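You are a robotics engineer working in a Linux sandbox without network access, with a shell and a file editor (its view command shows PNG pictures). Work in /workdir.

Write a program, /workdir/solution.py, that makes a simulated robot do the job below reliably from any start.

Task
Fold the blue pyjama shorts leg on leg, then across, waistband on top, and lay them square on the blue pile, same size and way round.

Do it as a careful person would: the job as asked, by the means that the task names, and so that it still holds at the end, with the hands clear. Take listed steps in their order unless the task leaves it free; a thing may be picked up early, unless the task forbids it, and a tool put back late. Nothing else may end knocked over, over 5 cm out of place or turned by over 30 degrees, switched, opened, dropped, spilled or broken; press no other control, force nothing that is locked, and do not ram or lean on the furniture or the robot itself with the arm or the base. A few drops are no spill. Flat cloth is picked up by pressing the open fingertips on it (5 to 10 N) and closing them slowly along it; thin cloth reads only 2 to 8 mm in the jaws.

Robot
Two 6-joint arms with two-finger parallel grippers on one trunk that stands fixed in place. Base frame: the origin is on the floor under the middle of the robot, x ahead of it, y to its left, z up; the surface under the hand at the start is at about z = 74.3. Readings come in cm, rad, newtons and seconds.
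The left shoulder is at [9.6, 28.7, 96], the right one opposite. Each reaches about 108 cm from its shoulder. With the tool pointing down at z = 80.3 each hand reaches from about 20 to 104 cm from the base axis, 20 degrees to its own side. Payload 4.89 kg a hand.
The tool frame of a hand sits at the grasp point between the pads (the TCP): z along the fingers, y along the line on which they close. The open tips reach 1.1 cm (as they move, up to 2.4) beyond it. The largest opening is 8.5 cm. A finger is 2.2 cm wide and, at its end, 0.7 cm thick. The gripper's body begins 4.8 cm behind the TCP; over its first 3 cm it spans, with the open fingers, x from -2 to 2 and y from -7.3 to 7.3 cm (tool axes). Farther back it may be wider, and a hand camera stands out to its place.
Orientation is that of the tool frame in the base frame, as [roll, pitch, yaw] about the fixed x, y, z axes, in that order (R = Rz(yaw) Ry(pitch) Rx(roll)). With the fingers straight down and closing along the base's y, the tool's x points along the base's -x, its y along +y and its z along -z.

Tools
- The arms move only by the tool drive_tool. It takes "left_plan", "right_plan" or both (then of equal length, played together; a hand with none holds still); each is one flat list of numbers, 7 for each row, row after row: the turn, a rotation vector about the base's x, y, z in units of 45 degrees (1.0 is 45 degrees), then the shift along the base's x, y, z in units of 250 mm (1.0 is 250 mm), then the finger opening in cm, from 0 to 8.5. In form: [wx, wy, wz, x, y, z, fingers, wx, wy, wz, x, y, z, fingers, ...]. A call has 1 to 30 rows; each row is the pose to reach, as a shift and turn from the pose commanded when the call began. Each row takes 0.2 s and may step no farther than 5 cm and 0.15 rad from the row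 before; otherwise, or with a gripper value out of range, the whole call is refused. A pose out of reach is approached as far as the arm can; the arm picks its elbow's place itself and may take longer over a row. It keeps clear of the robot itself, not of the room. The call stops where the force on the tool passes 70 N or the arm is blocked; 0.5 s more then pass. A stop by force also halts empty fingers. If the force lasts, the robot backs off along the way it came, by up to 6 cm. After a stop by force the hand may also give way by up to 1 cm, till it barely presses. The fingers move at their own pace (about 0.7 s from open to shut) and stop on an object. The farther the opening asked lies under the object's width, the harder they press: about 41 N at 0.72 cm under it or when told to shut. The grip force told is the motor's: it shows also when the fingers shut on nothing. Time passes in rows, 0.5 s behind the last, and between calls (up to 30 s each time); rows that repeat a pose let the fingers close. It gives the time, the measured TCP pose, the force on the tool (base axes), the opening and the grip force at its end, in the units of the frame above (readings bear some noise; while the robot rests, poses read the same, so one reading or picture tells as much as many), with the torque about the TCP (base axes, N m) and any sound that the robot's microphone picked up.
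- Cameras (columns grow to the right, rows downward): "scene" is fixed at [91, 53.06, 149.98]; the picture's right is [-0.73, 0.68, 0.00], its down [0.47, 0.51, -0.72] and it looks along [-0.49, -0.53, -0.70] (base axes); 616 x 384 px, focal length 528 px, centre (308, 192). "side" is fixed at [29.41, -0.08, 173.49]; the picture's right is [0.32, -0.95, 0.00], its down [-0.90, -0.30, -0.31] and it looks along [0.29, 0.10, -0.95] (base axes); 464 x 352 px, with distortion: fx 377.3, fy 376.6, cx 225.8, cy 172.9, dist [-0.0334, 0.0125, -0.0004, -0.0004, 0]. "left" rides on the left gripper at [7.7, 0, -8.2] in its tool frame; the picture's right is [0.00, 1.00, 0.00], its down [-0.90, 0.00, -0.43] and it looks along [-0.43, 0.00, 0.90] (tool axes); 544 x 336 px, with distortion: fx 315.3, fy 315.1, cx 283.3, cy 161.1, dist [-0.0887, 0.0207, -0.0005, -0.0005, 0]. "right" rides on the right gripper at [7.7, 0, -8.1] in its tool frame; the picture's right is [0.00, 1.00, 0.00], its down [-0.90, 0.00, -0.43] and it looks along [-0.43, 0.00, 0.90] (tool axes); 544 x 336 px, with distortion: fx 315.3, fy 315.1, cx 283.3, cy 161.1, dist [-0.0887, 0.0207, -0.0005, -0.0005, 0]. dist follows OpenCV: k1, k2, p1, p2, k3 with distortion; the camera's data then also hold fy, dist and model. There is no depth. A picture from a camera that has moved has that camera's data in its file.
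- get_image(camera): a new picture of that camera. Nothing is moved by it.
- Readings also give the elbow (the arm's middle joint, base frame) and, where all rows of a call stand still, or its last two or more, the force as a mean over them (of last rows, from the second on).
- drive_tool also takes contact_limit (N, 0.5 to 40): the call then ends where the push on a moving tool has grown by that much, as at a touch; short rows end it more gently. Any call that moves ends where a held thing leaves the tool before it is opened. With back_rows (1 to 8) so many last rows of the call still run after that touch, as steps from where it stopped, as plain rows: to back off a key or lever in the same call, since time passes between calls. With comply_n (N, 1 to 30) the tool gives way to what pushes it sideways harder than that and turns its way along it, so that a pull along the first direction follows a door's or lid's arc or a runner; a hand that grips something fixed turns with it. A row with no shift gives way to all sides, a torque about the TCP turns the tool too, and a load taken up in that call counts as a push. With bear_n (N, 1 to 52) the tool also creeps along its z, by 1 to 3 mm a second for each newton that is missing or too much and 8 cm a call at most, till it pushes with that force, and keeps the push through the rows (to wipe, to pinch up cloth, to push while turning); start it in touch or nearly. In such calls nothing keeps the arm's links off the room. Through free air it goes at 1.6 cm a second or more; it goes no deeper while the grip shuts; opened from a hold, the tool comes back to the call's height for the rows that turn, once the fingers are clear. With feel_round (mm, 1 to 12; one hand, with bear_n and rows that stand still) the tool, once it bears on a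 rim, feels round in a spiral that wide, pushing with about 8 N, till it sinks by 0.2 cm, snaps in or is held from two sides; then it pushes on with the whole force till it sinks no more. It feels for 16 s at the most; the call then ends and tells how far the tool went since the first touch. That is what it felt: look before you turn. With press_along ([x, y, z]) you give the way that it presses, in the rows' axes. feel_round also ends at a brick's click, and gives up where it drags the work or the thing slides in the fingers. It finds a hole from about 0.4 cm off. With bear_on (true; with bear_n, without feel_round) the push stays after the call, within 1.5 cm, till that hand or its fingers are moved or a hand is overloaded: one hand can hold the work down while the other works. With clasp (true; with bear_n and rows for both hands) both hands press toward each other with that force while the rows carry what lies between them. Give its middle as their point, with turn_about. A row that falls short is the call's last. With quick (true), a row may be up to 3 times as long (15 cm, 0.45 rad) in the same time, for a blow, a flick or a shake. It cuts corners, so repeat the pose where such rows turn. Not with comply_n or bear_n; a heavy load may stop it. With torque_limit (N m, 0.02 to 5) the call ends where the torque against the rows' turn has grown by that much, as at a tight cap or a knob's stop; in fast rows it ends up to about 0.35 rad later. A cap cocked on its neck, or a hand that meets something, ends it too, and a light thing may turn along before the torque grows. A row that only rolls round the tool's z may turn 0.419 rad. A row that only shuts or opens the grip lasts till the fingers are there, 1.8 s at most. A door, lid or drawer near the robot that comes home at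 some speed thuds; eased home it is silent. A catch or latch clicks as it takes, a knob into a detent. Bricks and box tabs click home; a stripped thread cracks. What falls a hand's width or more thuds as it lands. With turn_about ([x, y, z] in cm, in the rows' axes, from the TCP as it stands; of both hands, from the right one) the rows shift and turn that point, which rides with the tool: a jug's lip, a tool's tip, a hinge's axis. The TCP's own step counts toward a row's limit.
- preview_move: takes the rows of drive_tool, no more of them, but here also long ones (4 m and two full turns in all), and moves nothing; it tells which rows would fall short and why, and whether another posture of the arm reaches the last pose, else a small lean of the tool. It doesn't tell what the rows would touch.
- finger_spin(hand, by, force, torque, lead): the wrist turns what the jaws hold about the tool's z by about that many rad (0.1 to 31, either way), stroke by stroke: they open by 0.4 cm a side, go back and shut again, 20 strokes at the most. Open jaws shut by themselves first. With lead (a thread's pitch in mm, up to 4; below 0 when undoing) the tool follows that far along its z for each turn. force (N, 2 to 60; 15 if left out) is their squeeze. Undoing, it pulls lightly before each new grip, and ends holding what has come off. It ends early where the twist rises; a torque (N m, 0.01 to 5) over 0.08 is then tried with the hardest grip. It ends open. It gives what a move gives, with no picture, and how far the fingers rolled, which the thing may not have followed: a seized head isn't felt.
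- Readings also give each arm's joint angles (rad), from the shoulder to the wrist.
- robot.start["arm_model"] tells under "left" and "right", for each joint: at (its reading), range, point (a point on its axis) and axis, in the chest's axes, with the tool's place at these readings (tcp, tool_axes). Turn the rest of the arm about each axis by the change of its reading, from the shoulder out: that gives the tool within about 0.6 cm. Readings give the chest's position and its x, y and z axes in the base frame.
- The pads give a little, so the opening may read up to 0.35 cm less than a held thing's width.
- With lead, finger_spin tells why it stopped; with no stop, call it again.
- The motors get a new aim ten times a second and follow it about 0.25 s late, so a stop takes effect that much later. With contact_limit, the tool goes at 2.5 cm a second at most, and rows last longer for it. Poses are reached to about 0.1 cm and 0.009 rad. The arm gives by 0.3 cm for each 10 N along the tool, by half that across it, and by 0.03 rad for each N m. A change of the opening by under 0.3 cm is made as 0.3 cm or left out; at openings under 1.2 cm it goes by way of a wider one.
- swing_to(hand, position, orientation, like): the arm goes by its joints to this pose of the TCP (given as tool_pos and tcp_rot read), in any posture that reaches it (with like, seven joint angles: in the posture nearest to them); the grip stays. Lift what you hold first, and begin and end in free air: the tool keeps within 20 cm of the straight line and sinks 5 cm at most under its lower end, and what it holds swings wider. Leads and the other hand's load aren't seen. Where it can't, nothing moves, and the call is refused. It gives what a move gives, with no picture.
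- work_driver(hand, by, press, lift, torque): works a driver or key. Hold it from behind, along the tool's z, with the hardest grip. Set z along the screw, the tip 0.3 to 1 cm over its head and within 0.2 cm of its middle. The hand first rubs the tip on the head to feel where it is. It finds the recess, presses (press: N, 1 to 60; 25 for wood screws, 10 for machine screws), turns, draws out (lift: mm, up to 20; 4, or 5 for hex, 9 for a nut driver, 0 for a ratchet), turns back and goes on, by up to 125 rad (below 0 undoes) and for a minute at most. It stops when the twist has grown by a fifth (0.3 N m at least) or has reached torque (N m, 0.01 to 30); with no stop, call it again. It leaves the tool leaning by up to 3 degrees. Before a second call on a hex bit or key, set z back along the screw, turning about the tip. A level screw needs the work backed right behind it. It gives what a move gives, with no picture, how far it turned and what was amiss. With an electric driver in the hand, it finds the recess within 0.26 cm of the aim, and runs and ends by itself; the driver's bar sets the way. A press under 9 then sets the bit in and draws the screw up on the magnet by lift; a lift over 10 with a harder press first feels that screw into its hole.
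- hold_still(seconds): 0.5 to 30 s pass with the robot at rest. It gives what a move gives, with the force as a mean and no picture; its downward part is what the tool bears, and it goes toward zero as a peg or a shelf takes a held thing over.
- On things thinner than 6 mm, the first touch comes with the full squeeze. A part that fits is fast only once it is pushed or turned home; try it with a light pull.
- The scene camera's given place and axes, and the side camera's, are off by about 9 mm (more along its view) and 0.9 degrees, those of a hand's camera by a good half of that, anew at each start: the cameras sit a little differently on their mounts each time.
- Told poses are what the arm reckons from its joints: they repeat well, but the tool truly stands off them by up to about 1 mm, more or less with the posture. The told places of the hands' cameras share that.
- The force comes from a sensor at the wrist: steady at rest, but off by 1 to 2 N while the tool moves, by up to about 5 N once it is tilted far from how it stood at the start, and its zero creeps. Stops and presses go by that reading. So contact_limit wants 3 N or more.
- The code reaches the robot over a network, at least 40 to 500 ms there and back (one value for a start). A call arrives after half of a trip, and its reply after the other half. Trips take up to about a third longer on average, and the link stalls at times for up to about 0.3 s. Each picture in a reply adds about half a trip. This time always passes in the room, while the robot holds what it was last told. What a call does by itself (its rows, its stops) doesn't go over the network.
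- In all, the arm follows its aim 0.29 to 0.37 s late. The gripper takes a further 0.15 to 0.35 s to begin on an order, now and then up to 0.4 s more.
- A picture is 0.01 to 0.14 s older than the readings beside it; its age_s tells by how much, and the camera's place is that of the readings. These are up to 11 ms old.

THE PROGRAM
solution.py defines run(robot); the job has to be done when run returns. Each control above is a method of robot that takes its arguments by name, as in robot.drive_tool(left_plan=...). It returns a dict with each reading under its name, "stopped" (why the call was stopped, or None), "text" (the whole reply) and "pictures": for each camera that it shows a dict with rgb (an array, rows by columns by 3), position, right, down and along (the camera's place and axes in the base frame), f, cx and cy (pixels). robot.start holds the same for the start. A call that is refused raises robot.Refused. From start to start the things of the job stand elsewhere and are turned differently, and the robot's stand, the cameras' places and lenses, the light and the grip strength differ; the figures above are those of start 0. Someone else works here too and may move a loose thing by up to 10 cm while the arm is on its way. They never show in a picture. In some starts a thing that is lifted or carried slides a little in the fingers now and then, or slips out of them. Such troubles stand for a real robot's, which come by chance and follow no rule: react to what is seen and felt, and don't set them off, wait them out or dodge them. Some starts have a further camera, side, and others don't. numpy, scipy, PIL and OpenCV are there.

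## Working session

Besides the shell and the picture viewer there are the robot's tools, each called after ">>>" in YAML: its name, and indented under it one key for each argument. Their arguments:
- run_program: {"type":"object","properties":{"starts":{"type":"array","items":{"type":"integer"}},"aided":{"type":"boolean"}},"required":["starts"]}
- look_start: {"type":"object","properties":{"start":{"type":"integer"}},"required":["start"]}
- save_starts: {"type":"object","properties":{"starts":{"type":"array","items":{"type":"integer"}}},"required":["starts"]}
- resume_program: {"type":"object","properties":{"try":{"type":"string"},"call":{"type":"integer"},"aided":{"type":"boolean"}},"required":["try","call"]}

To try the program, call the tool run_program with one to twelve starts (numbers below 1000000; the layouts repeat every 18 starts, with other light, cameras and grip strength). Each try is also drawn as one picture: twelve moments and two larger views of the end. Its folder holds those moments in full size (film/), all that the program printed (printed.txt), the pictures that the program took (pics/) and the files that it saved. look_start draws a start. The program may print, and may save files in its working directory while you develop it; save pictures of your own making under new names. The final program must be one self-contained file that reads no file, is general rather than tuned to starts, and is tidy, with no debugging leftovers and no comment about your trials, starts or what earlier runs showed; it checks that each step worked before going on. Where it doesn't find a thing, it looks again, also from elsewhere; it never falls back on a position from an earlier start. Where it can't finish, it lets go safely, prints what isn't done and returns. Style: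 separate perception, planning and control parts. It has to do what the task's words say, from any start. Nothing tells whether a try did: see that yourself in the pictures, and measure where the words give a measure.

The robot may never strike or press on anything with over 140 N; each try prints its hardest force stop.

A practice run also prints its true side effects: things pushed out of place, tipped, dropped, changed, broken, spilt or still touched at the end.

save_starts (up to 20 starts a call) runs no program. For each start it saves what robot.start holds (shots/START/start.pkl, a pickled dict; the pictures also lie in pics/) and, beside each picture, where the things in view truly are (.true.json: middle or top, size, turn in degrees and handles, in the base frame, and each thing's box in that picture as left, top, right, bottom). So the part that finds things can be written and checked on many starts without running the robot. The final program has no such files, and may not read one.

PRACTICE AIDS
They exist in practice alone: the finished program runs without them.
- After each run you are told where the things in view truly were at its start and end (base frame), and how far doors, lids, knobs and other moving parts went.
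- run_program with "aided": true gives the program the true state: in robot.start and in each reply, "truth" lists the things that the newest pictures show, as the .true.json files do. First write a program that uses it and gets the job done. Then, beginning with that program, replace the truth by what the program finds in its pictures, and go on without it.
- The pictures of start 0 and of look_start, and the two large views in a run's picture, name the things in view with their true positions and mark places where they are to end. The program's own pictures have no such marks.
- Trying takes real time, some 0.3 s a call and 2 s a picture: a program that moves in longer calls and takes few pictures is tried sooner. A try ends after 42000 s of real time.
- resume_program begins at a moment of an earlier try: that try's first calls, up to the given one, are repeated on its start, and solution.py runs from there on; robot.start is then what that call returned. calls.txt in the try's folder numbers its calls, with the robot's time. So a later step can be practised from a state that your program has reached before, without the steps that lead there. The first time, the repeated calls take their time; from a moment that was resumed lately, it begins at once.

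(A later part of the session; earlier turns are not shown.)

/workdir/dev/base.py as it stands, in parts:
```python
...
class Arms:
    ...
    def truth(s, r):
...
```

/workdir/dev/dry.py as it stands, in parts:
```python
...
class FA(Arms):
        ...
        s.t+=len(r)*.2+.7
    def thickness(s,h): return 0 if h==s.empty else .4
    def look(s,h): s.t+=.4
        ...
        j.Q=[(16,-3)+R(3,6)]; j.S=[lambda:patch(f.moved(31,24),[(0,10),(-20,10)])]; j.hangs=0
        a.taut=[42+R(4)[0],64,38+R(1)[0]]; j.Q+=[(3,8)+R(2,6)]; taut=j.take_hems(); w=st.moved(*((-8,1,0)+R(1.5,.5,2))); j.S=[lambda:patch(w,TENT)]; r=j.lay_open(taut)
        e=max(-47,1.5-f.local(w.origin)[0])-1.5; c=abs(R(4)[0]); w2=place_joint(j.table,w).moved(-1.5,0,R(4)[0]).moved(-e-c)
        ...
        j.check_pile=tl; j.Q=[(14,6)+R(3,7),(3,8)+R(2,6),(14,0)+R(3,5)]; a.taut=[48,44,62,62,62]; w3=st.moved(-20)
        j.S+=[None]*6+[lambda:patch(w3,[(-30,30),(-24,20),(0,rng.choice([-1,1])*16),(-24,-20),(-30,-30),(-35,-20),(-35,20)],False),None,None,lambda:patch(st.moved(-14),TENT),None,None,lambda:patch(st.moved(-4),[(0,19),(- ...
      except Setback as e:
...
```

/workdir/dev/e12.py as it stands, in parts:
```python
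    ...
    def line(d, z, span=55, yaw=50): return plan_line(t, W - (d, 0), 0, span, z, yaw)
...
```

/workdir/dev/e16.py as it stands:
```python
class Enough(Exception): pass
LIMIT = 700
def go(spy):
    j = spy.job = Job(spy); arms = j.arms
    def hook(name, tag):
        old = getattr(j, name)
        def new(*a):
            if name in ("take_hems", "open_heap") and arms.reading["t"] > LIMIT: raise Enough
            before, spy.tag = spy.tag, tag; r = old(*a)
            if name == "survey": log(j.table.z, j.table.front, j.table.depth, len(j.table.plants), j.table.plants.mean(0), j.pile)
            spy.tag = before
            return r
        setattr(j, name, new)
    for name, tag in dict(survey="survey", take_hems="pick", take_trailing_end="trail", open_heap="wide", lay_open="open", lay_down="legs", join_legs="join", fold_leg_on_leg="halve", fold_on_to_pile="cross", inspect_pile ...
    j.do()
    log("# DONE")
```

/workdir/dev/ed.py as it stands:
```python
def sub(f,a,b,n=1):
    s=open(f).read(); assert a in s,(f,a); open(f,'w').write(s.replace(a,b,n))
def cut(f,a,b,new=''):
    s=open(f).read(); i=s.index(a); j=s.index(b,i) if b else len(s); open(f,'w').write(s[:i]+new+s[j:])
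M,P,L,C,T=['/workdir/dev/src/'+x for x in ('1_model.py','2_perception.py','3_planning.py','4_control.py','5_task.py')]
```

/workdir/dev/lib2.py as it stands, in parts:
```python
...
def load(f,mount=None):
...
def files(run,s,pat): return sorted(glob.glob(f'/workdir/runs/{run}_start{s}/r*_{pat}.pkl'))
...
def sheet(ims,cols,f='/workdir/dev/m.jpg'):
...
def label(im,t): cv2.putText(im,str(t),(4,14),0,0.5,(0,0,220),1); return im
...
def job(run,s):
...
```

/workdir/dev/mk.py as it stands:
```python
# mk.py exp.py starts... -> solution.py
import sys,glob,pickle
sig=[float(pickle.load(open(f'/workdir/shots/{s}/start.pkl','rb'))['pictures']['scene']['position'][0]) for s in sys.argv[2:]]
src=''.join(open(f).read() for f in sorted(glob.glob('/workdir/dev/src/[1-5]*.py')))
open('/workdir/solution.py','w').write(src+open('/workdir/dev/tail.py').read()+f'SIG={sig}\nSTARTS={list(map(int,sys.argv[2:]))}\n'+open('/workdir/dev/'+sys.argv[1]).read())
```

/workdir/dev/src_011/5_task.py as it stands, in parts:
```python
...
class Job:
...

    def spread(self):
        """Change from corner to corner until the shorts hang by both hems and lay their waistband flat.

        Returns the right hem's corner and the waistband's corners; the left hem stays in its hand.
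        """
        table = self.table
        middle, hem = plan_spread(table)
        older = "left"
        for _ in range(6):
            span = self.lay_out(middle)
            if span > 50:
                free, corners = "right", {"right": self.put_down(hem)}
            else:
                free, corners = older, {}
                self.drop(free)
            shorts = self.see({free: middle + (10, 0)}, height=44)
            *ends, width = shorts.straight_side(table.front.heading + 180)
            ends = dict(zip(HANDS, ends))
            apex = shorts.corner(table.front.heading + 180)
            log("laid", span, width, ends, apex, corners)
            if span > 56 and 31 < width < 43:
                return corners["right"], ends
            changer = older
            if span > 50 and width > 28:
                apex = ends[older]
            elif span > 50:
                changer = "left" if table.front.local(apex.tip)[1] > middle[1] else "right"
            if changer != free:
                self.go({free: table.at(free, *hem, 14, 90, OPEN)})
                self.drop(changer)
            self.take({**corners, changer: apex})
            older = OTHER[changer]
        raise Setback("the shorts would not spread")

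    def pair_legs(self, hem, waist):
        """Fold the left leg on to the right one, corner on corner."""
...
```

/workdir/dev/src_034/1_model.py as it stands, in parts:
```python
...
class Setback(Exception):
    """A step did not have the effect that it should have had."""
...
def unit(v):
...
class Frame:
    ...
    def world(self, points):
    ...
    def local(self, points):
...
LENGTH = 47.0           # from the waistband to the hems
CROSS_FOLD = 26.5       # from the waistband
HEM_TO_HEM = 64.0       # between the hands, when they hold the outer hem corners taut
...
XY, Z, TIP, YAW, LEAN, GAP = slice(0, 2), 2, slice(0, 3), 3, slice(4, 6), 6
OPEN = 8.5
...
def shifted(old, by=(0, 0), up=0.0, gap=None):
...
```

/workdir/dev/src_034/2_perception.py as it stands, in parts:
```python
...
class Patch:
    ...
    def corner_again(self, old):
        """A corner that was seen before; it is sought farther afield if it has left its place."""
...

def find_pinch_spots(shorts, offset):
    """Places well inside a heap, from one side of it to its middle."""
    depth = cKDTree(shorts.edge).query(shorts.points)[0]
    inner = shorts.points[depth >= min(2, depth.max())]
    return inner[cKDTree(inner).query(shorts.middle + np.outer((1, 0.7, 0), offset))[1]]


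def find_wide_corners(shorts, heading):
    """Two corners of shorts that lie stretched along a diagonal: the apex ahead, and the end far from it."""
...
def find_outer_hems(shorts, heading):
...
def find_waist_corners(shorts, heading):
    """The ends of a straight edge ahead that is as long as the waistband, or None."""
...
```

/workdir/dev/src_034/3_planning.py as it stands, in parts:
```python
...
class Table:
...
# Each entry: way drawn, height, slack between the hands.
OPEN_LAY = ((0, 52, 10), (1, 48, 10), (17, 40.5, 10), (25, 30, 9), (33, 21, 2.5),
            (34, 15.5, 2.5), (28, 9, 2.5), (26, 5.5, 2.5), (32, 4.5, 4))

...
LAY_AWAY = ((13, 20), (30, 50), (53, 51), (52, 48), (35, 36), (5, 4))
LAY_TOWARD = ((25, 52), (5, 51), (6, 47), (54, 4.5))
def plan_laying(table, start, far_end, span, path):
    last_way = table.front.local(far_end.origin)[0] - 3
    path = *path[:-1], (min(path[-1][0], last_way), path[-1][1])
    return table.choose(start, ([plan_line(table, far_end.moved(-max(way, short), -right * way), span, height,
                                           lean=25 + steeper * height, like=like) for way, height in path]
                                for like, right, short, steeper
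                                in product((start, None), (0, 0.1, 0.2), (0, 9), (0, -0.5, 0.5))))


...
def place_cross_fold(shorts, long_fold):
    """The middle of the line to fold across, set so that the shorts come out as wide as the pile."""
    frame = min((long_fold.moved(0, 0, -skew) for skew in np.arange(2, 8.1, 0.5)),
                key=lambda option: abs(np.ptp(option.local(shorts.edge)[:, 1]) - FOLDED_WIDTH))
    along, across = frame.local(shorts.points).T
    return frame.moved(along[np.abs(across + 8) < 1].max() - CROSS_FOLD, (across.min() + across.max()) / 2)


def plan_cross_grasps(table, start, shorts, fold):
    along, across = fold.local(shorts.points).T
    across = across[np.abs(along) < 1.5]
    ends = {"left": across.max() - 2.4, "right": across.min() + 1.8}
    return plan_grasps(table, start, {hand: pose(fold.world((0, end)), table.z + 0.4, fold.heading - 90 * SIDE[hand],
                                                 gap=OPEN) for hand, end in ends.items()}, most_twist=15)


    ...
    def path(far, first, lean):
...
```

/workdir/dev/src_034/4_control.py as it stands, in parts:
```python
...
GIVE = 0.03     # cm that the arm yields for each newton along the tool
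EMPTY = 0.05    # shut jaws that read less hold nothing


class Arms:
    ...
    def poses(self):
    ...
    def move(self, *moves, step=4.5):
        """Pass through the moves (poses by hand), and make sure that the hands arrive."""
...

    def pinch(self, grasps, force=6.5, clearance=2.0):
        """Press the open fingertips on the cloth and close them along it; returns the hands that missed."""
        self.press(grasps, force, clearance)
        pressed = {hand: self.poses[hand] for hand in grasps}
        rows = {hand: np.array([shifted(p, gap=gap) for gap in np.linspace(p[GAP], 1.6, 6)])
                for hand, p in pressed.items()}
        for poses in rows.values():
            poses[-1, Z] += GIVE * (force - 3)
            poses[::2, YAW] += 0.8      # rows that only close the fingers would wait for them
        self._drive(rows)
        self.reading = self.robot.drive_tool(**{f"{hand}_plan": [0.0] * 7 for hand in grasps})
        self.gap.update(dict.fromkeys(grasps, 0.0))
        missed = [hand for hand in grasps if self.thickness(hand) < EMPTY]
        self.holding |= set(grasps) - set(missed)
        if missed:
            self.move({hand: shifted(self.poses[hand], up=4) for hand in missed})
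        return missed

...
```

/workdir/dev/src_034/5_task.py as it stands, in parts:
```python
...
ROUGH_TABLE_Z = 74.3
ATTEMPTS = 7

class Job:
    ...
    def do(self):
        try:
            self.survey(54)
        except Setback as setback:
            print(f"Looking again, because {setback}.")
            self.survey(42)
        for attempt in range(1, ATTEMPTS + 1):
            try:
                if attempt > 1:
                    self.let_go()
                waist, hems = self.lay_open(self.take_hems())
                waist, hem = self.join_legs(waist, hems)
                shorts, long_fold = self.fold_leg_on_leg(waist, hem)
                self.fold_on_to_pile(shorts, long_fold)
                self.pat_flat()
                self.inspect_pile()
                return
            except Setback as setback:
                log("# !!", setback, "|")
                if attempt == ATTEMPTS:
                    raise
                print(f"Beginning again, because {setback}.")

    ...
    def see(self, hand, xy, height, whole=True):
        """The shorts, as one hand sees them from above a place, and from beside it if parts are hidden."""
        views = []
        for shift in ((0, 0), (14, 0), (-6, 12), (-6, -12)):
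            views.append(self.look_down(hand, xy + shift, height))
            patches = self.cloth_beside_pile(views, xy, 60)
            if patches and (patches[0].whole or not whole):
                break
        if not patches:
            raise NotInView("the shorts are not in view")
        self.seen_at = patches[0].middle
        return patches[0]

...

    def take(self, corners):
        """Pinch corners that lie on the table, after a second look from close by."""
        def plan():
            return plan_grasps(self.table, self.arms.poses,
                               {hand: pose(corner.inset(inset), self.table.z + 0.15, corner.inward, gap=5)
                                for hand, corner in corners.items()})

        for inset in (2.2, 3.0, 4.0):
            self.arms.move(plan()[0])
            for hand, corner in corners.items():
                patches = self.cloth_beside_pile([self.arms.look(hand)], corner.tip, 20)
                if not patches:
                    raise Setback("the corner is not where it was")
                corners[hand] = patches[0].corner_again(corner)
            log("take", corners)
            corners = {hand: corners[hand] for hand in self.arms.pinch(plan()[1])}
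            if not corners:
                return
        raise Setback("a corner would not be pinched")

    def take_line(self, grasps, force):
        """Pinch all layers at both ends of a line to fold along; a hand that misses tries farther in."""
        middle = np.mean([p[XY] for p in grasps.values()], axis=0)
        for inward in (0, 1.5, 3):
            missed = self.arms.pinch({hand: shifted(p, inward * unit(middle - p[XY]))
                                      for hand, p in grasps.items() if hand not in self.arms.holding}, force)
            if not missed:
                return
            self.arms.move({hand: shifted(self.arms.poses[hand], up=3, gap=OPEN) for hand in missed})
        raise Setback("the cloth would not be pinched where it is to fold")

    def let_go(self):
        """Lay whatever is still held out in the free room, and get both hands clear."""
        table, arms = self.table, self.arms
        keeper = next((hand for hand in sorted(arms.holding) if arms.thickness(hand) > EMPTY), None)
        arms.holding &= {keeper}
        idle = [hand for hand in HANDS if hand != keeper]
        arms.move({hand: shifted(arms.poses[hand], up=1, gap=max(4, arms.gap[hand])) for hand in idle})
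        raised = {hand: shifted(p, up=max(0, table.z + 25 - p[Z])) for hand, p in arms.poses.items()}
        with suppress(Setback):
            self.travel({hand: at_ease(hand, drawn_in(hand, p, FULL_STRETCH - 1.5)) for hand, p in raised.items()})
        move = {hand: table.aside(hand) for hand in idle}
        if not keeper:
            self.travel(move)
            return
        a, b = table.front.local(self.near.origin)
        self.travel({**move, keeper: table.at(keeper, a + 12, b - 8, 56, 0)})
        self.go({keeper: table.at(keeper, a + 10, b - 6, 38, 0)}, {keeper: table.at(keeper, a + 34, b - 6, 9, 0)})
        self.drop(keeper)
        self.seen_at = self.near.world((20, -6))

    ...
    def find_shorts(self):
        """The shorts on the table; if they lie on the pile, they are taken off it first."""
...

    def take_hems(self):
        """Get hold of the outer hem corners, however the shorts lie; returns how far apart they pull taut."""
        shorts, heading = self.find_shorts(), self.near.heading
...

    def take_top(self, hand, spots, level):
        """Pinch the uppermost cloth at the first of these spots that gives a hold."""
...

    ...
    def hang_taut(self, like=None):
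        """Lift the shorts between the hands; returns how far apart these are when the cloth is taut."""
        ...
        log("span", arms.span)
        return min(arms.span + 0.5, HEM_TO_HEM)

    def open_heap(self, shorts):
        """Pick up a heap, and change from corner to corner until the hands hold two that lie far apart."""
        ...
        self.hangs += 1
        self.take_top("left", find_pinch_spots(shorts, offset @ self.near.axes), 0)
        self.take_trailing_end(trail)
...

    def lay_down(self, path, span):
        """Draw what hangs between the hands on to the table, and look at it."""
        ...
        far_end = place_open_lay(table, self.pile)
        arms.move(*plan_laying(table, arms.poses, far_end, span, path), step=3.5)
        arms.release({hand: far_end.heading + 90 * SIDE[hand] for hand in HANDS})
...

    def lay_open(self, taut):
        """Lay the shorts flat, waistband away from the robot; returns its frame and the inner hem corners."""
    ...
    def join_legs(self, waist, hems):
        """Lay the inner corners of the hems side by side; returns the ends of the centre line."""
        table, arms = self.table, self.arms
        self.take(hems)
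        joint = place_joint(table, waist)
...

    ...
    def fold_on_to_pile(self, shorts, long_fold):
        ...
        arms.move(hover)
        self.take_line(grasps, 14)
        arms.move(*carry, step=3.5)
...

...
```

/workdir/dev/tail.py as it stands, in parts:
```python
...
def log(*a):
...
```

```bash
cd /workdir/dev; cat > sc.py <<'E'
# sc.py run start : scene pictures cropped round the shorts + last left ortho pictures
from lib2 import *
run,s=sys.argv[1:3]; ims=[]; j=job(run,s)
for f in files(run,s,'scene_*'):
    r=pickle.load(open(f,'rb')); p=r['pictures']['scene']; c=np.r_[j.table.front.world((24,32)),j.table.z+8]-p['position']
    u,v,w=(c@np.array(p[k]) for k in('right','down','along')); x,y=p['cx']+p['f']*u/w,p['cy']+p['f']*v/w; k=360/(p['f']*80/w)
    ims.append(label(np.ascontiguousarray(cv2.warpAffine(p['rgb'],np.array([[k,0,180-k*x],[0,k,150-k*y]]),(360,300),flags=cv2.INTER_CUBIC)[...,::-1]),os.path.basename(f)))
sheet(ims,5)
E
python sc.py 035 1017
```

```text
(no output)
```

View /workdir/dev/m.jpg

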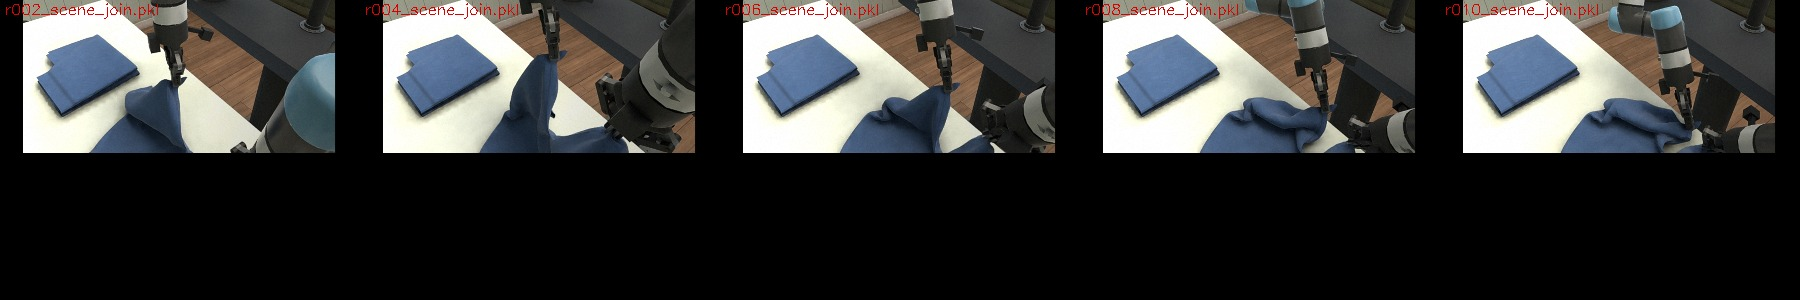

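```bash
cd /workdir/dev; python last.py '035:1017' 'left_join' 3 0.125 '(32,38)' "[0]"; cp m.jpg m1.jpg; python last.py '034:1017' 'r0(84|98)' 3 0.125 '(32,38)' "[0,1]"; python -c "
import cv2,numpy as np
a,b=cv2.imread('m.jpg'),cv2.imread('m1.jpg'); w=a.shape[1]//3; a[:,2*w:]=b[:,:w]; cv2.imwrite('m.jpg',a)"
```

```text
(no output)
```

View /workdir/dev/m.jpg

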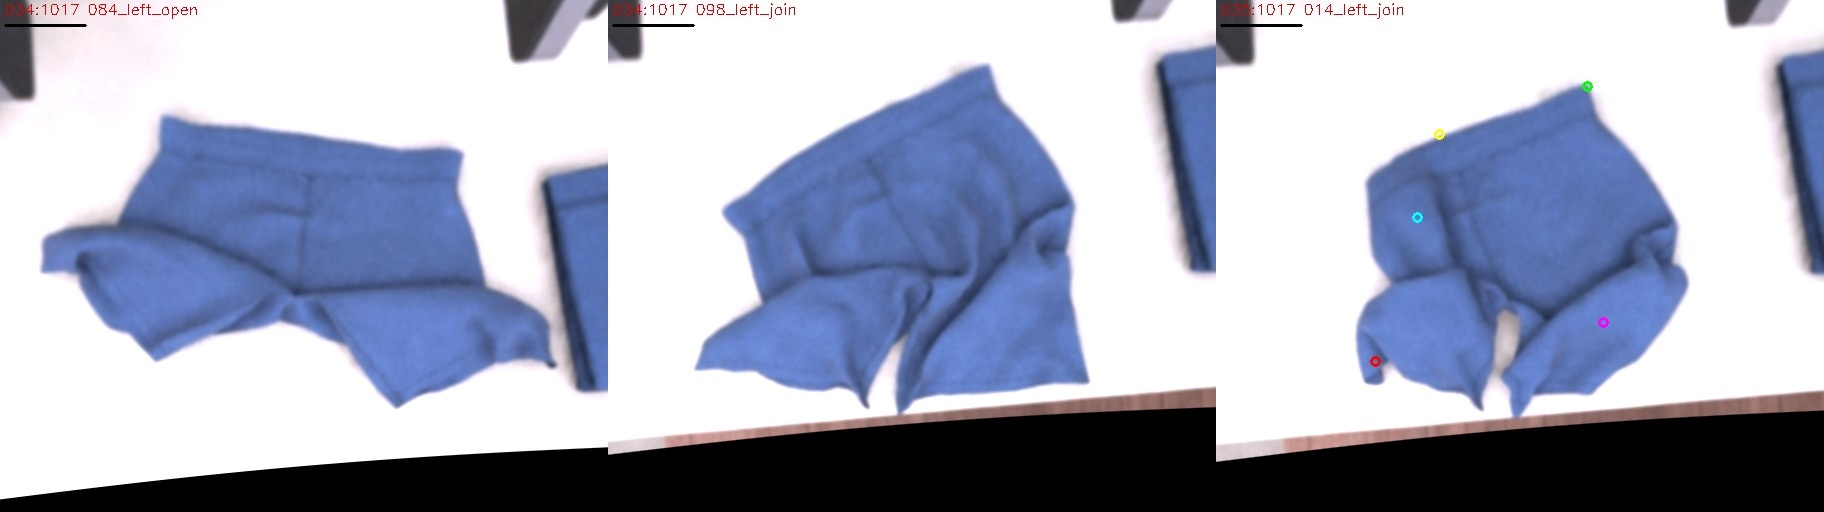

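```bash
cd /workdir/dev
python - <<'E'
import glob,re
for d in sorted(glob.glob('/workdir/runs/03[234]_*')):
    L=open(d+'/log.txt').read().split('\n'); tips=''
    for i,l in enumerate(L):
        if l.startswith('# tips'): tips=l[7:]
        if 'fold_leg_on_leg/take_line/pinch n=1 ' in l or ('fold_leg_on_leg' in l and 'pinch n=1 ' in l):
            n=[x for x in L[i+1:i+6] if 'feel' in x]
            h=[x for x in L[i:i+30] if x.startswith('# halved')]
            print(d[14:],tips,*[' '.join(w+'/'+g for w,g in re.findall(r' w([-\d.]+) g(\d+)',x))+' |' for x in [l]+n[:1]],h[:1])
E
python raw.py 034 1025 'r133' 1 0.8; grep -E '^13[12] ' ../runs/034_start1025/log.txt | cut -c1-200
```

```text
032_start0 [-1.9  1.5] [-0.9 -1.3] 0.71/33 0.39/40 | 0.69/32 0.39/40 | ['# halved 1222 45.3']
032_start1 [-1.9  2.2] [-2. -3.] 0.65/12 0.57/9 | 0.59/8 0.41/91 | ['# halved 1172 46.4']
032_start10 [-2.5  1.4] [-1.8 -1.7] 0.78/24 0.7/5 | 0.52/31 0.48/32 | []
032_start11 [-2.8  2.3] [-2.  -1.9] 0.47/39 0.61/44 | 0.47/39 0.58/42 | ['# halved 1167 44.0']
032_start12 [-2.4  1.7] [-3.1 -2.6] 0.48/85 0.32/85 | 0.48/86 0.32/86 | ['# halved 1185 45.0']
032_start16 [-2.   1.7] [-2.3 -3.5] 0.76/8 0.28/73 | 0.44/68 0.32/73 | ['# halved 1166 47.4']
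032_start17 [-2.   1.9] [-2.5 -1.9] 0.76/35 0.4/18 | 0.72/33 0.4/17 | ['# halved 1159 44.8']
032_start3 [-2.6  2.7] [-2.  -2.7] 0.64/9 0.61/43 | 0.43/74 0.61/43 | ['# halved 1067 43.5']
032_start5 [-1.7  2.2] [-1.9 -2.2] 0.56/35 0.36/16 | 0.52/32 0.36/16 | ['# halved 1210 46.0']
032_start6 [-1.8  2.5] [-2.3 -1.6] 0.43/83 0.35/83 | 0.43/83 0.35/83 | ['# halved 1191 41.9']
032_start8 [-2.1  1.8] [-2.5 -2. ] 0.56/14 0.64/12 | 0.56/14 0.48/21 | ['# halved 1173 46.5']
032_start9 [-2.1  2.2] [-2.4 -2. ] 0.64/15 0.48/32 | 0.51/31 0.48/32 | ['# halved 1138 44.8']
033_start11 [-1.7  1.9] [-2.5 -1.2] 0.61/10 0.61/39 | 0.61/9 0.5/65 | ['# halved 1125 44.3']
033_start13 [-2.6  2.3] [-3.2 -1.6] 0.47/54 0.66/31 | 0.47/53 0.66/30 | []
033_start14 [-2.1  1.9] [-2.5 -1.9] 0.65/29 0.28/34 | 0.59/28 0.28/34 | []
033_start15 [-1.7  1.7] [-1.5 -2.2] 0.49/33 0.68/41 | 0.49/33 0.49/55 | ['# halved 1097 45.5']
033_start16 [-1.9  2.1] [-3.3 -1.9] 0.68/18 0.44/74 | 0.64/16 0.4/73 | ['# halved 1136 44.4']
033_start2 [-1.9  2.9] [-2.6 -2.7] 0.43/72 0.55/7 | 0.43/72 0.24/72 | ['# halved 1160 44.8']
033_start3 [-2.5  2.8] [-1.8 -1.9] 0.67/60 0.2/74 | 0.49/46 0.2/74 | []
033_start4 [-1.9  1.5] [-2.3 -2. ] 0.52/94 0.36/95 | 0.47/94 0.36/95 | ['# halved 1177 44.0']
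033_start5 [-2.4  2. ] [-1.7 -2.2] 0.72/10 0.6/6 | 0.68/7 0.4/53 | []
033_start6 [-1.8  2.3] [-2.6 -2.6] 0.55/55 0.32/35 | 0.55/54 0.32/34 | ['# halved 1135 44.0']
033_start7 [-1.9  1.1] [-1.6 -2.5] 0.44/68 0.33/67 | 0.44/67 0.33/67 | ['# halved 1133 45.4']
034_start1008 [-1.8  1.2] [-2.3 -2.6] 0.58/25 0.99/33 | 0.51/25 0.45/35 | ['# halved 1131 45.6']
034_start1009 [-2.4  2.2] [-1.8 -1.3] 0.68/8 0.36/65 | 0.64/7 0.36/66 | ['# halved 1184 46.2']
034_start1010 [-1.9  1.8] [-2.9 -2.2] 0.68/7 0.32/69 | 0.43/69 0.32/69 | ['# halved 1138 46.3']
034_start1011 [-2.1  1.8] [-2.7 -1.9] 0.65/7 0.68/51 | 0.44/65 0.61/45 | ['# halved 1203 45.4']
034_start1013 [-3.   2.5] [-2.7 -1.9] 0.54/32 0.31/43 | 0.51/30 0.31/43 | ['# halved 1181 45.6']
034_start1014 [-1.6  1.8] [-2.1 -1.9] 0.48/56 0.44/55 | 0.44/55 0.44/56 | ['# halved 1129 43.3']
034_start1016 [-1.7  1.8] [-1.5 -2.4] 0.68/28 0.64/20 | 0.68/27 0.52/39 | ['# halved 1110 43.6']
034_start1017 [-1.4  2.2] [-2.6 -1.7] 0.75/20 0.39/86 | 0.73/19 0.39/86 | ['# halved 1106 45.5']
034_start1018 [-2.6  1.8] [-1.7 -2.1] 0.59/37 0.59/5 | 0.59/37 0.28/46 | ['# halved 1194 46.6']
034_start1020 [-2.4  2.1] [-2.1 -2.1] 0.36/61 0.52/6 | 0.36/61 0.36/60 | ['# halved 1121 45.8']
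034_start1025 [-2.5  1.9] [-1.9 -1.9] 0.6/30 0.67/10 | 0.48/60 0.24/59 | ['# halved 1353 45.6']
132 t=253 pick:do/new/take_hems/take/move n=15 | l [104.85  14.92  87.99] F[-2.   1.   0.1] w8.52 g0.1 | r [ 80.   -14.17  87.54] F[-0.1 -0.5  0.7] w8.52 g0.1 
```

View /workdir/dev/m.jpg

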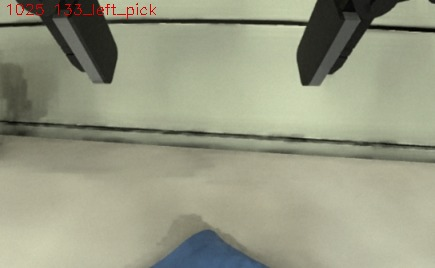

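```bash
cd /workdir/dev; python - <<'E'
from ed import *
sub(M,"CROSS_FOLD = 26.5 ","CROSS_FOLD = 26.0 ")
sub(L,"""(33, 21, 2.5),
            (34, 15.5, 2.5), (28, 9, 2.5), (26, 5.5, 2.5), (32, 4.5, 4))""","""(33, 21, 4.5),
            (34, 15.5, 4.5), (28, 9, 3.5), (26, 5.5, 3), (32.5, 4.5, 4.5))""")
sub(L,"np.arange(2, 8.1, 0.5)","np.arange(2, 7.1, 0.5)")
sub(L,"across.max() - 2.4","across.max() - 2.1")
sub(L,"last_way = table.front.local(far_end.origin)[0] - 3","last_way = table.front.local(far_end.world([(0, -28), (0, 28)]))[:, 0].min() - 6")
sub(T,"""                waist, hems = self.lay_open(self.take_hems())
                waist, hem = self.join_legs(waist, hems)
""","""                waist, hem = self.spread()
""")
sub(T,"ATTEMPTS = 7","ATTEMPTS = 6")
sub(T,"""    def take(self, corners):""","""    def take(self, corners, least_inset=2.2):""")
sub(T,"for inset in (2.2, 3.0, 4.0):","for inset in least_inset + np.array([0, 0.8, 1.8]):")
sub(T,"""                if not patches:
                    raise Setback("the corner is not where it was")
                corners[hand] = patches[0].corner_again(corner)
""","""                if patches:
                    corners[hand] = patches[0].corner_again(corner)
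""")
cut(T,"    def take_line(","    def let_go(",'''    def take_line(self, grasps, force, thickness=EMPTY):
        """Pinch all layers at both ends of a line to fold along; a hand that gets too few tries farther in."""
        middle = np.mean([p[XY] for p in grasps.values()], axis=0)
        for inward, least in ((0, thickness), (1.8, thickness), (3.2, EMPTY)):
            missed = self.arms.pinch({hand: shifted(p, inward * unit(middle - p[XY]))
                                      for hand, p in grasps.items() if hand not in self.arms.holding},
                                     force, least=least)
            if not missed:
                return
            self.arms.move({hand: shifted(self.arms.poses[hand], up=3, gap=OPEN) for hand in missed})
        raise Setback("the cloth would not be pinched where it is to fold")

''')
sub(C,"def pinch(self, grasps, force=6.5, clearance=2.0):","def pinch(self, grasps, force=6.5, clearance=2.0, least=EMPTY):")
sub(C,"""self.thickness(hand) < EMPTY]
        self.holding |=""","""self.thickness(hand) < least]
        self.holding |=""")
sub(C,"""            self.move({hand: shifted(self.poses[hand], up=4) for hand in missed})
""","""            for up, gap in ((0.8, 0), (0, 3), (4, 3)):
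                self.move({hand: shifted(self.poses[hand], up=up, gap=gap) for hand in missed})
""")
sub(C,"""EMPTY = 0.05    # shut jaws that read less hold nothing
""","""EMPTY = 0.05    # shut jaws that read less hold nothing
BOTH_LEGS = 0.5     # what they read at least on a fold of both legs
""")
sub(T,"self.take_line(grasps, 14)","self.take_line(grasps, 14, BOTH_LEGS)")
sub(T,"self.take(hems)","self.take(hems, least_inset=1.5)    # farther in, the fingers would catch the body under the leg")
sub(T,"min(arms.span + 0.5, HEM_TO_HEM)","min(arms.span + 0.5, HEM_TO_HEM + 1)")
cut(T,"    def take_hems(","    def take_top(",'''    def spread(self):
        """Lay the shorts flat, with the legs side by side; returns the ends of the centre line."""
        taut = self.open_heap(self.find_shorts())
        if self.hangs > 1:      # the first two far corners may well be the hems; laying them open will tell
            taut = self.take_hems(self.lay_down(LAY_TOWARD, taut - 2))
        try:
            return self.join_legs(*self.lay_open(taut))
        except Setback as setback:
            log("# !", setback, "|")
            print(f"Spreading the shorts again, because {setback}.")
        self.let_go()
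        return self.join_legs(*self.lay_open(self.take_hems(self.find_shorts())))

    def take_hems(self, shorts):
        """Get hold of the outer hem corners by way of the waistband; returns how far apart they pull taut."""
        heading = self.near.heading
        for _ in range(4):
            waist = shorts.area > 800 and find_waist_corners(shorts, heading)
            log("# pick", round(shorts.area), bool(waist), np.ptp(self.near.local(shorts.edge)[:, 1]).round())
            if waist:
                self.take(waist)
                self.take(find_outer_hems(self.lay_down(LAY_AWAY, self.arms.span + 1), heading))
                taut = self.hang_taut()
                if taut < HEM_TO_HEM - 6:
                    raise Setback("a corner of the hems lay hidden")
                return taut
            if np.ptp(self.near.local(shorts.edge)[:, 1]) > LENGTH:
                self.take(find_wide_corners(shorts, heading))
                taut = self.hang_taut(like=self.arms.poses)
            else:
                taut = self.open_heap(shorts)
            shorts = self.lay_down(LAY_TOWARD, taut - 2)
        raise Setback("the waistband would not come into view")

''')
sub(T,"far_end, span, path), step=3.5)","far_end, min(span, 57), path), step=3.5)")
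sub(P,'''def find_pinch_spots(shorts, offset):
    """Places well inside a heap, from one side of it to its middle."""
    depth = cKDTree(shorts.edge).query(shorts.points)[0]
''','''def find_pinch_spots(shorts, front, offset):
    """Places well inside a heap and beyond the table's front edge, from one side of the heap to its middle."""
    depth = np.minimum(cKDTree(shorts.edge).query(shorts.points)[0], front.local(shorts.points)[:, 0] - 2)
''')
sub(T,"find_pinch_spots(shorts, offset @","find_pinch_spots(shorts, self.table.front, offset @")
sub('dry.py',"taut=j.take_hems();","taut=j.open_heap(j.find_shorts());")
sub('dry.py',"(-46,0)])]; j.take_hems()","(-46,0)])]; j.take_hems(j.find_shorts())")
sub('dry.py',"return 0 if h==s.empty else .4","return 0 if h==s.empty else .6")
sub('e16.py','take_hems="pick"','spread="pick", take_hems="pick"')
sub('e16.py','LIMIT = 700','LIMIT = 380')
sub('e16.py','    log("# DONE")','    log("# DONE", spy.truth and round(spy.truth["top_z"] - j.table.z, 1))')
E
timeout 550 python dry.py '[1]' | cut -c1-170; python mk.py e16.py
```

```text
0 1 ok [ 3. 37.] -14 ('left', -10, 60) (array([ 4. , -3.8]),) 195
1 1 ok [ 0. 41.] 6 ('left', 1, 60) (array([ 4. , -3.8]),) 198 
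    MARGIN move/release/lay_down m-1.1 apart 26.4@0/5 knuck-knuck str 52-58.0 72-75.7 roll 154 114 low 7.8
2 1 ok [ 6.07 31.  ] 2 ('left', 0, 0) (array([ 4. , -3.8]),) 190
4 1 ok [-6. 32.] -2 ('left', 31, 0) (array([ 4. , -3.8]),) 197
6 1 ok [ 3. 34.] -2 ('left', 3, 20) (array([-3. , -1.3]),) 195
7 1 ok [ 3. 32.] -2 ('left', -9, 40) (array([ 4. , -3.8]),) 192
12 1 ok [ 3. 39.] -14 ('left', 10, 20) (array([ 4. , -3.8]),) 198
13 1 ok [ 8.91 32.  ] -2 ('left', 1, 20) (array([ 4. , -3.8]),) 190
14 1 ok [ 4.05 38.  ] -14 ('left', -16, 20) (array([ 4. , -3.8]),) 197
15 1 ok [ 3. 34.] -2 ('left', 0, 40) (array([ 4. , -3.8]),) 196
16 1 ok [-9. 34.] 2 ('left', 13, 60) (array([ 4. , -3.8]),) 194
17 1 ok [-3. 34.] 2 ('left', 20, 20) (array([-6., -0.]),) 198
```

>>> run_program:
  starts: [1017,1022,1014,1016,1020,1025,6,1012,1015,1019,1021,1024]
  aided: true

```text
start 1017: the program ran to its end; ended at 289 s after 154 calls; force stops 0; side effects: none; picture: runs/036_start1017/film.png
truly, at the start (base frame, cm): blue pyjama shorts middle [56.2, 5.1, 75.7], its own corners (two of the hem, then the upper outer ends) [[58.8, 12.7, 73.2], [60.0, -4.9, 73.2], [55.7, 6.1, 75.2], [58.7, 7.2, 75.9]], the middle of its top edge [60.1, 12.3, 75.5], 21% lying open; folded pyjama shorts middle [71.1, -30.6, 75.5], turned -79.0 degrees; folded pyjama shorts middle [69.3, -30.8, 73.8], turned -81.0 degrees
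truly, at the end (base frame, cm): blue pyjama shorts middle [69.1, -29.0, 77.3], its own corners (two of the hem, then the upper outer ends) [[80.3, -42.9, 77.2], [77.3, -43.8, 76.4], [84.1, -29.9, 78.1], [85.1, -30.3, 76.7]], the middle of its top edge [80.5, -13.3, 77.4], 31% lying open; folded pyjama shorts middle [71.1, -30.6, 75.5], turned -79.0 degrees; folded pyjama shorts middle [69.3, -30.8, 73.8], turned -81.0 degrees

start 1022: the program ran to its end; ended at 365 s after 166 calls; force stops 0; side effects: none; picture: runs/036_start1022/film.png
truly, at the start (base frame, cm): blue pyjama shorts middle [53.2, 1.9, 76.6], its own corners (two of the hem, then the upper outer ends) [[55.8, 9.6, 74.1], [57.0, -8.0, 74.2], [52.7, 3.0, 76.1], [55.7, 4.0, 76.8]], the middle of its top edge [57.1, 9.2, 76.5], 21% lying open; folded pyjama shorts middle [63.7, -37.6, 76.4], turned -60.0 degrees; folded pyjama shorts middle [61.0, -37.2, 74.8], turned -63.0 degrees; succulent middle [96.2, -63.6, 79.3], turned -96.0 degrees
truly, at the end (base frame, cm): blue pyjama shorts middle [60.6, -38.8, 78.2], its own corners (two of the hem, then the upper outer ends) [[75.3, -46.4, 78.0], [72.6, -50.9, 76.6], [76.1, -37.7, 79.3], [75.7, -37.8, 77.5]], the middle of its top edge [69.4, -21.8, 78.3], 31% lying open; folded pyjama shorts middle [63.7, -37.6, 76.4], turned -60.0 degrees; folded pyjama shorts middle [61.0, -37.2, 74.8], turned -63.0 degrees

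start 1014: the program ran to its end; ended at 287 s after 151 calls; force stops 0; side effects: none; picture: runs/036_start1014/film.png
truly, at the start (base frame, cm): blue pyjama shorts middle [67.6, -5.0, 75.7], its own corners (two of the hem, then the upper outer ends) [[71.8, 1.9, 73.2], [69.1, -15.5, 73.2], [67.3, -3.8, 75.1], [70.5, -3.5, 75.8]], the middle of its top edge [73.0, 1.2, 75.5], 21% lying open; folded pyjama shorts middle [74.6, -47.4, 75.5], turned -77.0 degrees; folded pyjama shorts middle [72.6, -47.0, 73.8], turned -80.0 degrees
truly, at the end (base frame, cm): blue pyjama shorts middle [72.1, -46.4, 77.3], its own corners (two of the hem, then the upper outer ends) [[82.0, -60.7, 76.9], [76.8, -60.6, 76.7], [87.9, -47.8, 78.3], [88.1, -46.9, 76.6]], the middle of its top edge [83.4, -30.2, 77.0], 31% lying open; folded pyjama shorts middle [74.4, -47.5, 75.5], turned -77.0 degrees; folded pyjama shorts middle [72.6, -47.0, 73.8], turned -80.0 degrees

start 1016: the program ran to its end; ended at 280 s after 150 calls; force stops 0; side effects: none; picture: runs/036_start1016/film.png
truly, at the start (base frame, cm): blue pyjama shorts middle [60.2, 6.2, 76.7], its own corners (two of the hem, then the upper outer ends) [[61.1, 14.2, 74.2], [66.0, -2.7, 74.2], [59.5, 7.1, 76.2], [62.2, 8.8, 76.9]], the middle of its top edge [62.5, 14.1, 76.5], 21% lying open; folded pyjama shorts middle [76.3, -35.8, 76.5], turned -78.0 degrees; folded pyjama shorts middle [74.4, -36.0, 74.9], turned -80.0 degrees
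truly, at the end (base frame, cm): blue pyjama shorts middle [74.5, -35.0, 78.3], its own corners (two of the hem, then the upper outer ends) [[83.4, -49.0, 78.6], [81.4, -49.1, 77.5], [89.5, -36.2, 79.6], [90.6, -35.3, 77.8]], the middle of its top edge [86.0, -18.2, 78.1], 31% lying open; folded pyjama shorts middle [76.3, -35.8, 76.5], turned -78.0 degrees; folded pyjama shorts middle [74.4, -36.0, 74.9], turned -80.0 degrees

start 1020: the program ran to its end; ended at 286 s after 154 calls; force stops 0; side effects: none; picture: runs/036_start1020/film.png
truly, at the start (base frame, cm): blue pyjama shorts middle [72.2, 4.9, 76.2], its own corners (two of the hem, then the upper outer ends) [[76.2, 11.9, 73.7], [73.9, -5.6, 73.7], [71.9, 6.0, 75.7], [75.0, 6.4, 76.4]], the middle of its top edge [77.4, 11.2, 76.0], 21% lying open; folded pyjama shorts middle [81.1, -31.4, 76.0], turned -84.0 degrees; folded pyjama shorts middle [79.2, -31.8, 74.4], turned -87.0 degrees
truly, at the end (base frame, cm): blue pyjama shorts middle [79.1, -30.2, 77.9], its own corners (two of the hem, then the upper outer ends) [[87.4, -45.1, 77.8], [85.9, -44.4, 77.1], [94.4, -33.3, 79.1], [94.7, -31.8, 77.0]], the middle of its top edge [92.1, -15.0, 78.2], 30% lying open; folded pyjama shorts middle [81.1, -31.4, 76.0], turned -84.0 degrees; folded pyjama shorts middle [79.2, -31.8, 74.4], turned -87.0 degrees

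start 1025: the program ran to its end; ended at 389 s after 204 calls; force stops 0; side effects: none; picture: runs/036_start1025/film.png
truly, at the start (base frame, cm): blue pyjama shorts middle [74.1, 1.3, 76.8], its own corners (two of the hem, then the upper outer ends) [[78.1, 8.3, 74.3], [75.7, -9.2, 74.3], [73.8, 2.4, 76.2], [76.9, 2.8, 76.9]], the middle of its top edge [79.3, 7.6, 76.6], 21% lying open; folded pyjama shorts middle [80.2, -40.3, 76.6], turned -98.0 degrees; folded pyjama shorts middle [78.2, -39.8, 74.9], turned -101.0 degrees
truly, at the end (base frame, cm): blue pyjama shorts middle [72.4, 4.6, 76.5], its own corners (two of the hem, then the upper outer ends) [[61.4, 0.9, 74.3], [59.2, -3.6, 74.9], [90.4, 9.0, 74.3], [78.7, 5.5, 74.3]], the middle of its top edge [90.9, 11.2, 74.8], 27% lying open; folded pyjama shorts middle [80.2, -40.3, 76.6], turned -98.0 degrees; folded pyjama shorts middle [78.2, -39.8, 74.9], turned -101.0 degrees
Beginning again, because the shorts do not lie square on the pile.
Enough()

start 6: the program ran to its end; ended at 558 s after 269 calls; force stops 0; side effects: none; picture: runs/036_start6/film.png
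truly, at the start (base frame, cm): blue pyjama shorts middle [67.6, -5.0, 75.7], its own corners (two of the hem, then the upper outer ends) [[71.8, 1.9, 73.2], [69.1, -15.5, 73.2], [67.3, -3.8, 75.1], [70.5, -3.5, 75.8]], the middle of its top edge [73.0, 1.2, 75.5], 21% lying open; folded pyjama shorts middle [74.6, -47.4, 75.5], turned -77.0 degrees; folded pyjama shorts middle [72.6, -47.0, 73.8], turned -80.0 degrees
truly, at the end (base frame, cm): blue pyjama shorts middle [72.3, -46.3, 77.3], its own corners (two of the hem, then the upper outer ends) [[80.5, -61.1, 76.9], [84.0, -56.7, 77.6], [87.5, -47.1, 76.4], [87.7, -48.3, 77.8]], the middle of its top edge [84.1, -31.2, 79.0], 31% lying open; folded pyjama shorts middle [74.6, -47.4, 75.5], turned -77.0 degrees; folded pyjama shorts middle [72.6, -47.0, 73.8], turned -80.0 degrees
Spreading the shorts again, because the legs do not lie side by side.

start 1012: the program ran to its end; ended at 293 s after 154 calls; force stops 0; side effects: none; picture: runs/036_start1012/film.png
truly, at the start (base frame, cm): blue pyjama shorts middle [72.8, 13.1, 76.6], its own corners (two of the hem, then the upper outer ends) [[75.2, 20.8, 74.1], [76.9, 3.3, 74.1], [72.3, 14.1, 76.1], [75.2, 15.3, 76.8]], the middle of its top edge [76.5, 20.5, 76.4], 21% lying open; folded pyjama shorts middle [81.9, -30.1, 76.4], turned -74.0 degrees; folded pyjama shorts middle [79.8, -29.6, 74.8], turned -77.0 degrees
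truly, at the end (base frame, cm): blue pyjama shorts middle [80.0, -29.5, 78.3], its own corners (two of the hem, then the upper outer ends) [[90.4, -43.5, 79.4], [89.3, -42.7, 77.3], [95.0, -29.0, 79.5], [95.9, -26.9, 77.4]], the middle of its top edge [91.3, -14.2, 78.0], 31% lying open; folded pyjama shorts middle [81.9, -30.1, 76.4], turned -74.0 degrees; folded pyjama shorts middle [79.8, -29.6, 74.8], turned -77.0 degrees

start 1015: the program ran to its end; ended at 272 s after 151 calls; force stops 0; side effects: none; picture: runs/036_start1015/film.png
truly, at the start (base frame, cm): blue pyjama shorts middle [48.3, 8.0, 77.1], its own corners (two of the hem, then the upper outer ends) [[50.1, 15.9, 74.6], [53.0, -1.5, 74.6], [47.6, 9.1, 76.6], [50.5, 10.4, 77.3]], the middle of its top edge [51.4, 15.6, 76.9], 21% lying open; folded pyjama shorts middle [45.2, -29.6, 76.9], turned -98.0 degrees; folded pyjama shorts middle [43.2, -29.2, 75.2], turned -101.0 degrees; snake plant middle [92.0, 57.8, 99.5], turned -83.0 degrees
truly, at the end (base frame, cm): blue pyjama shorts middle [43.8, -28.0, 78.7], its own corners (two of the hem, then the upper outer ends) [[50.4, -43.5, 77.7], [47.1, -44.0, 77.8], [57.0, -34.1, 80.0], [57.6, -33.9, 78.3]], the middle of its top edge [60.0, -17.7, 79.7], 31% lying open; folded pyjama shorts middle [45.2, -29.6, 76.9], turned -98.0 degrees; folded pyjama shorts middle [43.2, -29.2, 75.2], turned -101.0 degrees

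start 1019: the program ran to its end; ended at 287 s after 153 calls; force stops 0; side effects: none; picture: runs/036_start1019/film.png
truly, at the start (base frame, cm): blue pyjama shorts middle [63.8, 4.4, 76.3], its own corners (two of the hem, then the upper outer ends) [[67.4, 11.7, 73.8], [66.2, -5.9, 73.8], [63.4, 5.6, 75.7], [66.5, 6.2, 76.4]], the middle of its top edge [68.6, 11.1, 76.1], 21% lying open; folded pyjama shorts middle [73.5, -29.9, 76.1], turned -89.0 degrees; folded pyjama shorts middle [71.6, -30.2, 74.4], turned -91.0 degrees
truly, at the end (base frame, cm): blue pyjama shorts middle [71.6, -28.5, 77.9], its own corners (two of the hem, then the upper outer ends) [[79.0, -43.1, 77.0], [75.8, -43.5, 77.2], [86.8, -31.7, 78.6], [87.0, -31.1, 77.1]], the middle of its top edge [84.2, -14.6, 78.1], 30% lying open; folded pyjama shorts middle [73.5, -29.9, 76.1], turned -89.0 degrees; folded pyjama shorts middle [71.6, -30.2, 74.4], turned -91.0 degrees

start 1021: the program ran to its end; ended at 323 s after 168 calls; force stops 0; side effects: none; picture: runs/036_start1021/film.png
truly, at the start (base frame, cm): blue pyjama shorts middle [43.0, 5.4, 75.8], its own corners (two of the hem, then the upper outer ends) [[45.9, 13.0, 73.3], [46.4, -4.6, 73.3], [42.6, 6.5, 75.3], [45.6, 7.4, 76.0]], the middle of its top edge [47.2, 12.5, 75.6], 21% lying open; folded pyjama shorts middle [49.0, -33.8, 75.6], turned -83.0 degrees; folded pyjama shorts middle [47.2, -33.7, 73.9], turned -86.0 degrees
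truly, at the end (base frame, cm): blue pyjama shorts middle [46.7, -33.8, 77.5], its own corners (two of the hem, then the upper outer ends) [[54.8, -48.6, 76.6], [57.1, -44.6, 77.7], [59.2, -38.8, 80.1], [62.6, -38.3, 76.9]], the middle of its top edge [62.2, -22.9, 78.4], 30% lying open; folded pyjama shorts middle [49.0, -33.8, 75.6], turned -83.0 degrees; folded pyjama shorts middle [47.2, -33.7, 73.9], turned -86.0 degrees

start 1024: the program ran to its end; ended at 397 s after 167 calls; force stops 0; side effects: none; picture: runs/036_start1024/film.png
truly, at the start (base frame, cm): blue pyjama shorts middle [60.5, 29.5, 76.2], its own corners (two of the hem, then the upper outer ends) [[63.9, 36.9, 73.7], [63.2, 19.3, 73.7], [60.1, 30.7, 75.7], [63.2, 31.4, 76.4]], the middle of its top edge [65.2, 36.3, 76.0], 21% lying open; folded pyjama shorts middle [70.8, -6.1, 76.0], turned -104.0 degrees; folded pyjama shorts middle [69.5, -4.9, 74.3], turned -106.0 degrees
truly, at the end (base frame, cm): blue pyjama shorts middle [63.0, 24.5, 76.1], its own corners (two of the hem, then the upper outer ends) [[80.6, 31.4, 76.3], [59.4, 26.4, 73.7], [53.6, 25.9, 73.7], [58.1, 34.6, 74.9]], the middle of its top edge [60.3, 27.3, 74.7], 28% lying open; folded pyjama shorts middle [70.8, -6.1, 76.0], turned -104.0 degrees; folded pyjama shorts middle [69.5, -4.9, 74.3], turned -106.0 degrees
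Beginning again, because leg does not lie neatly on leg.
Beginning again, because the arms have no room for the next move.
Enough()
```

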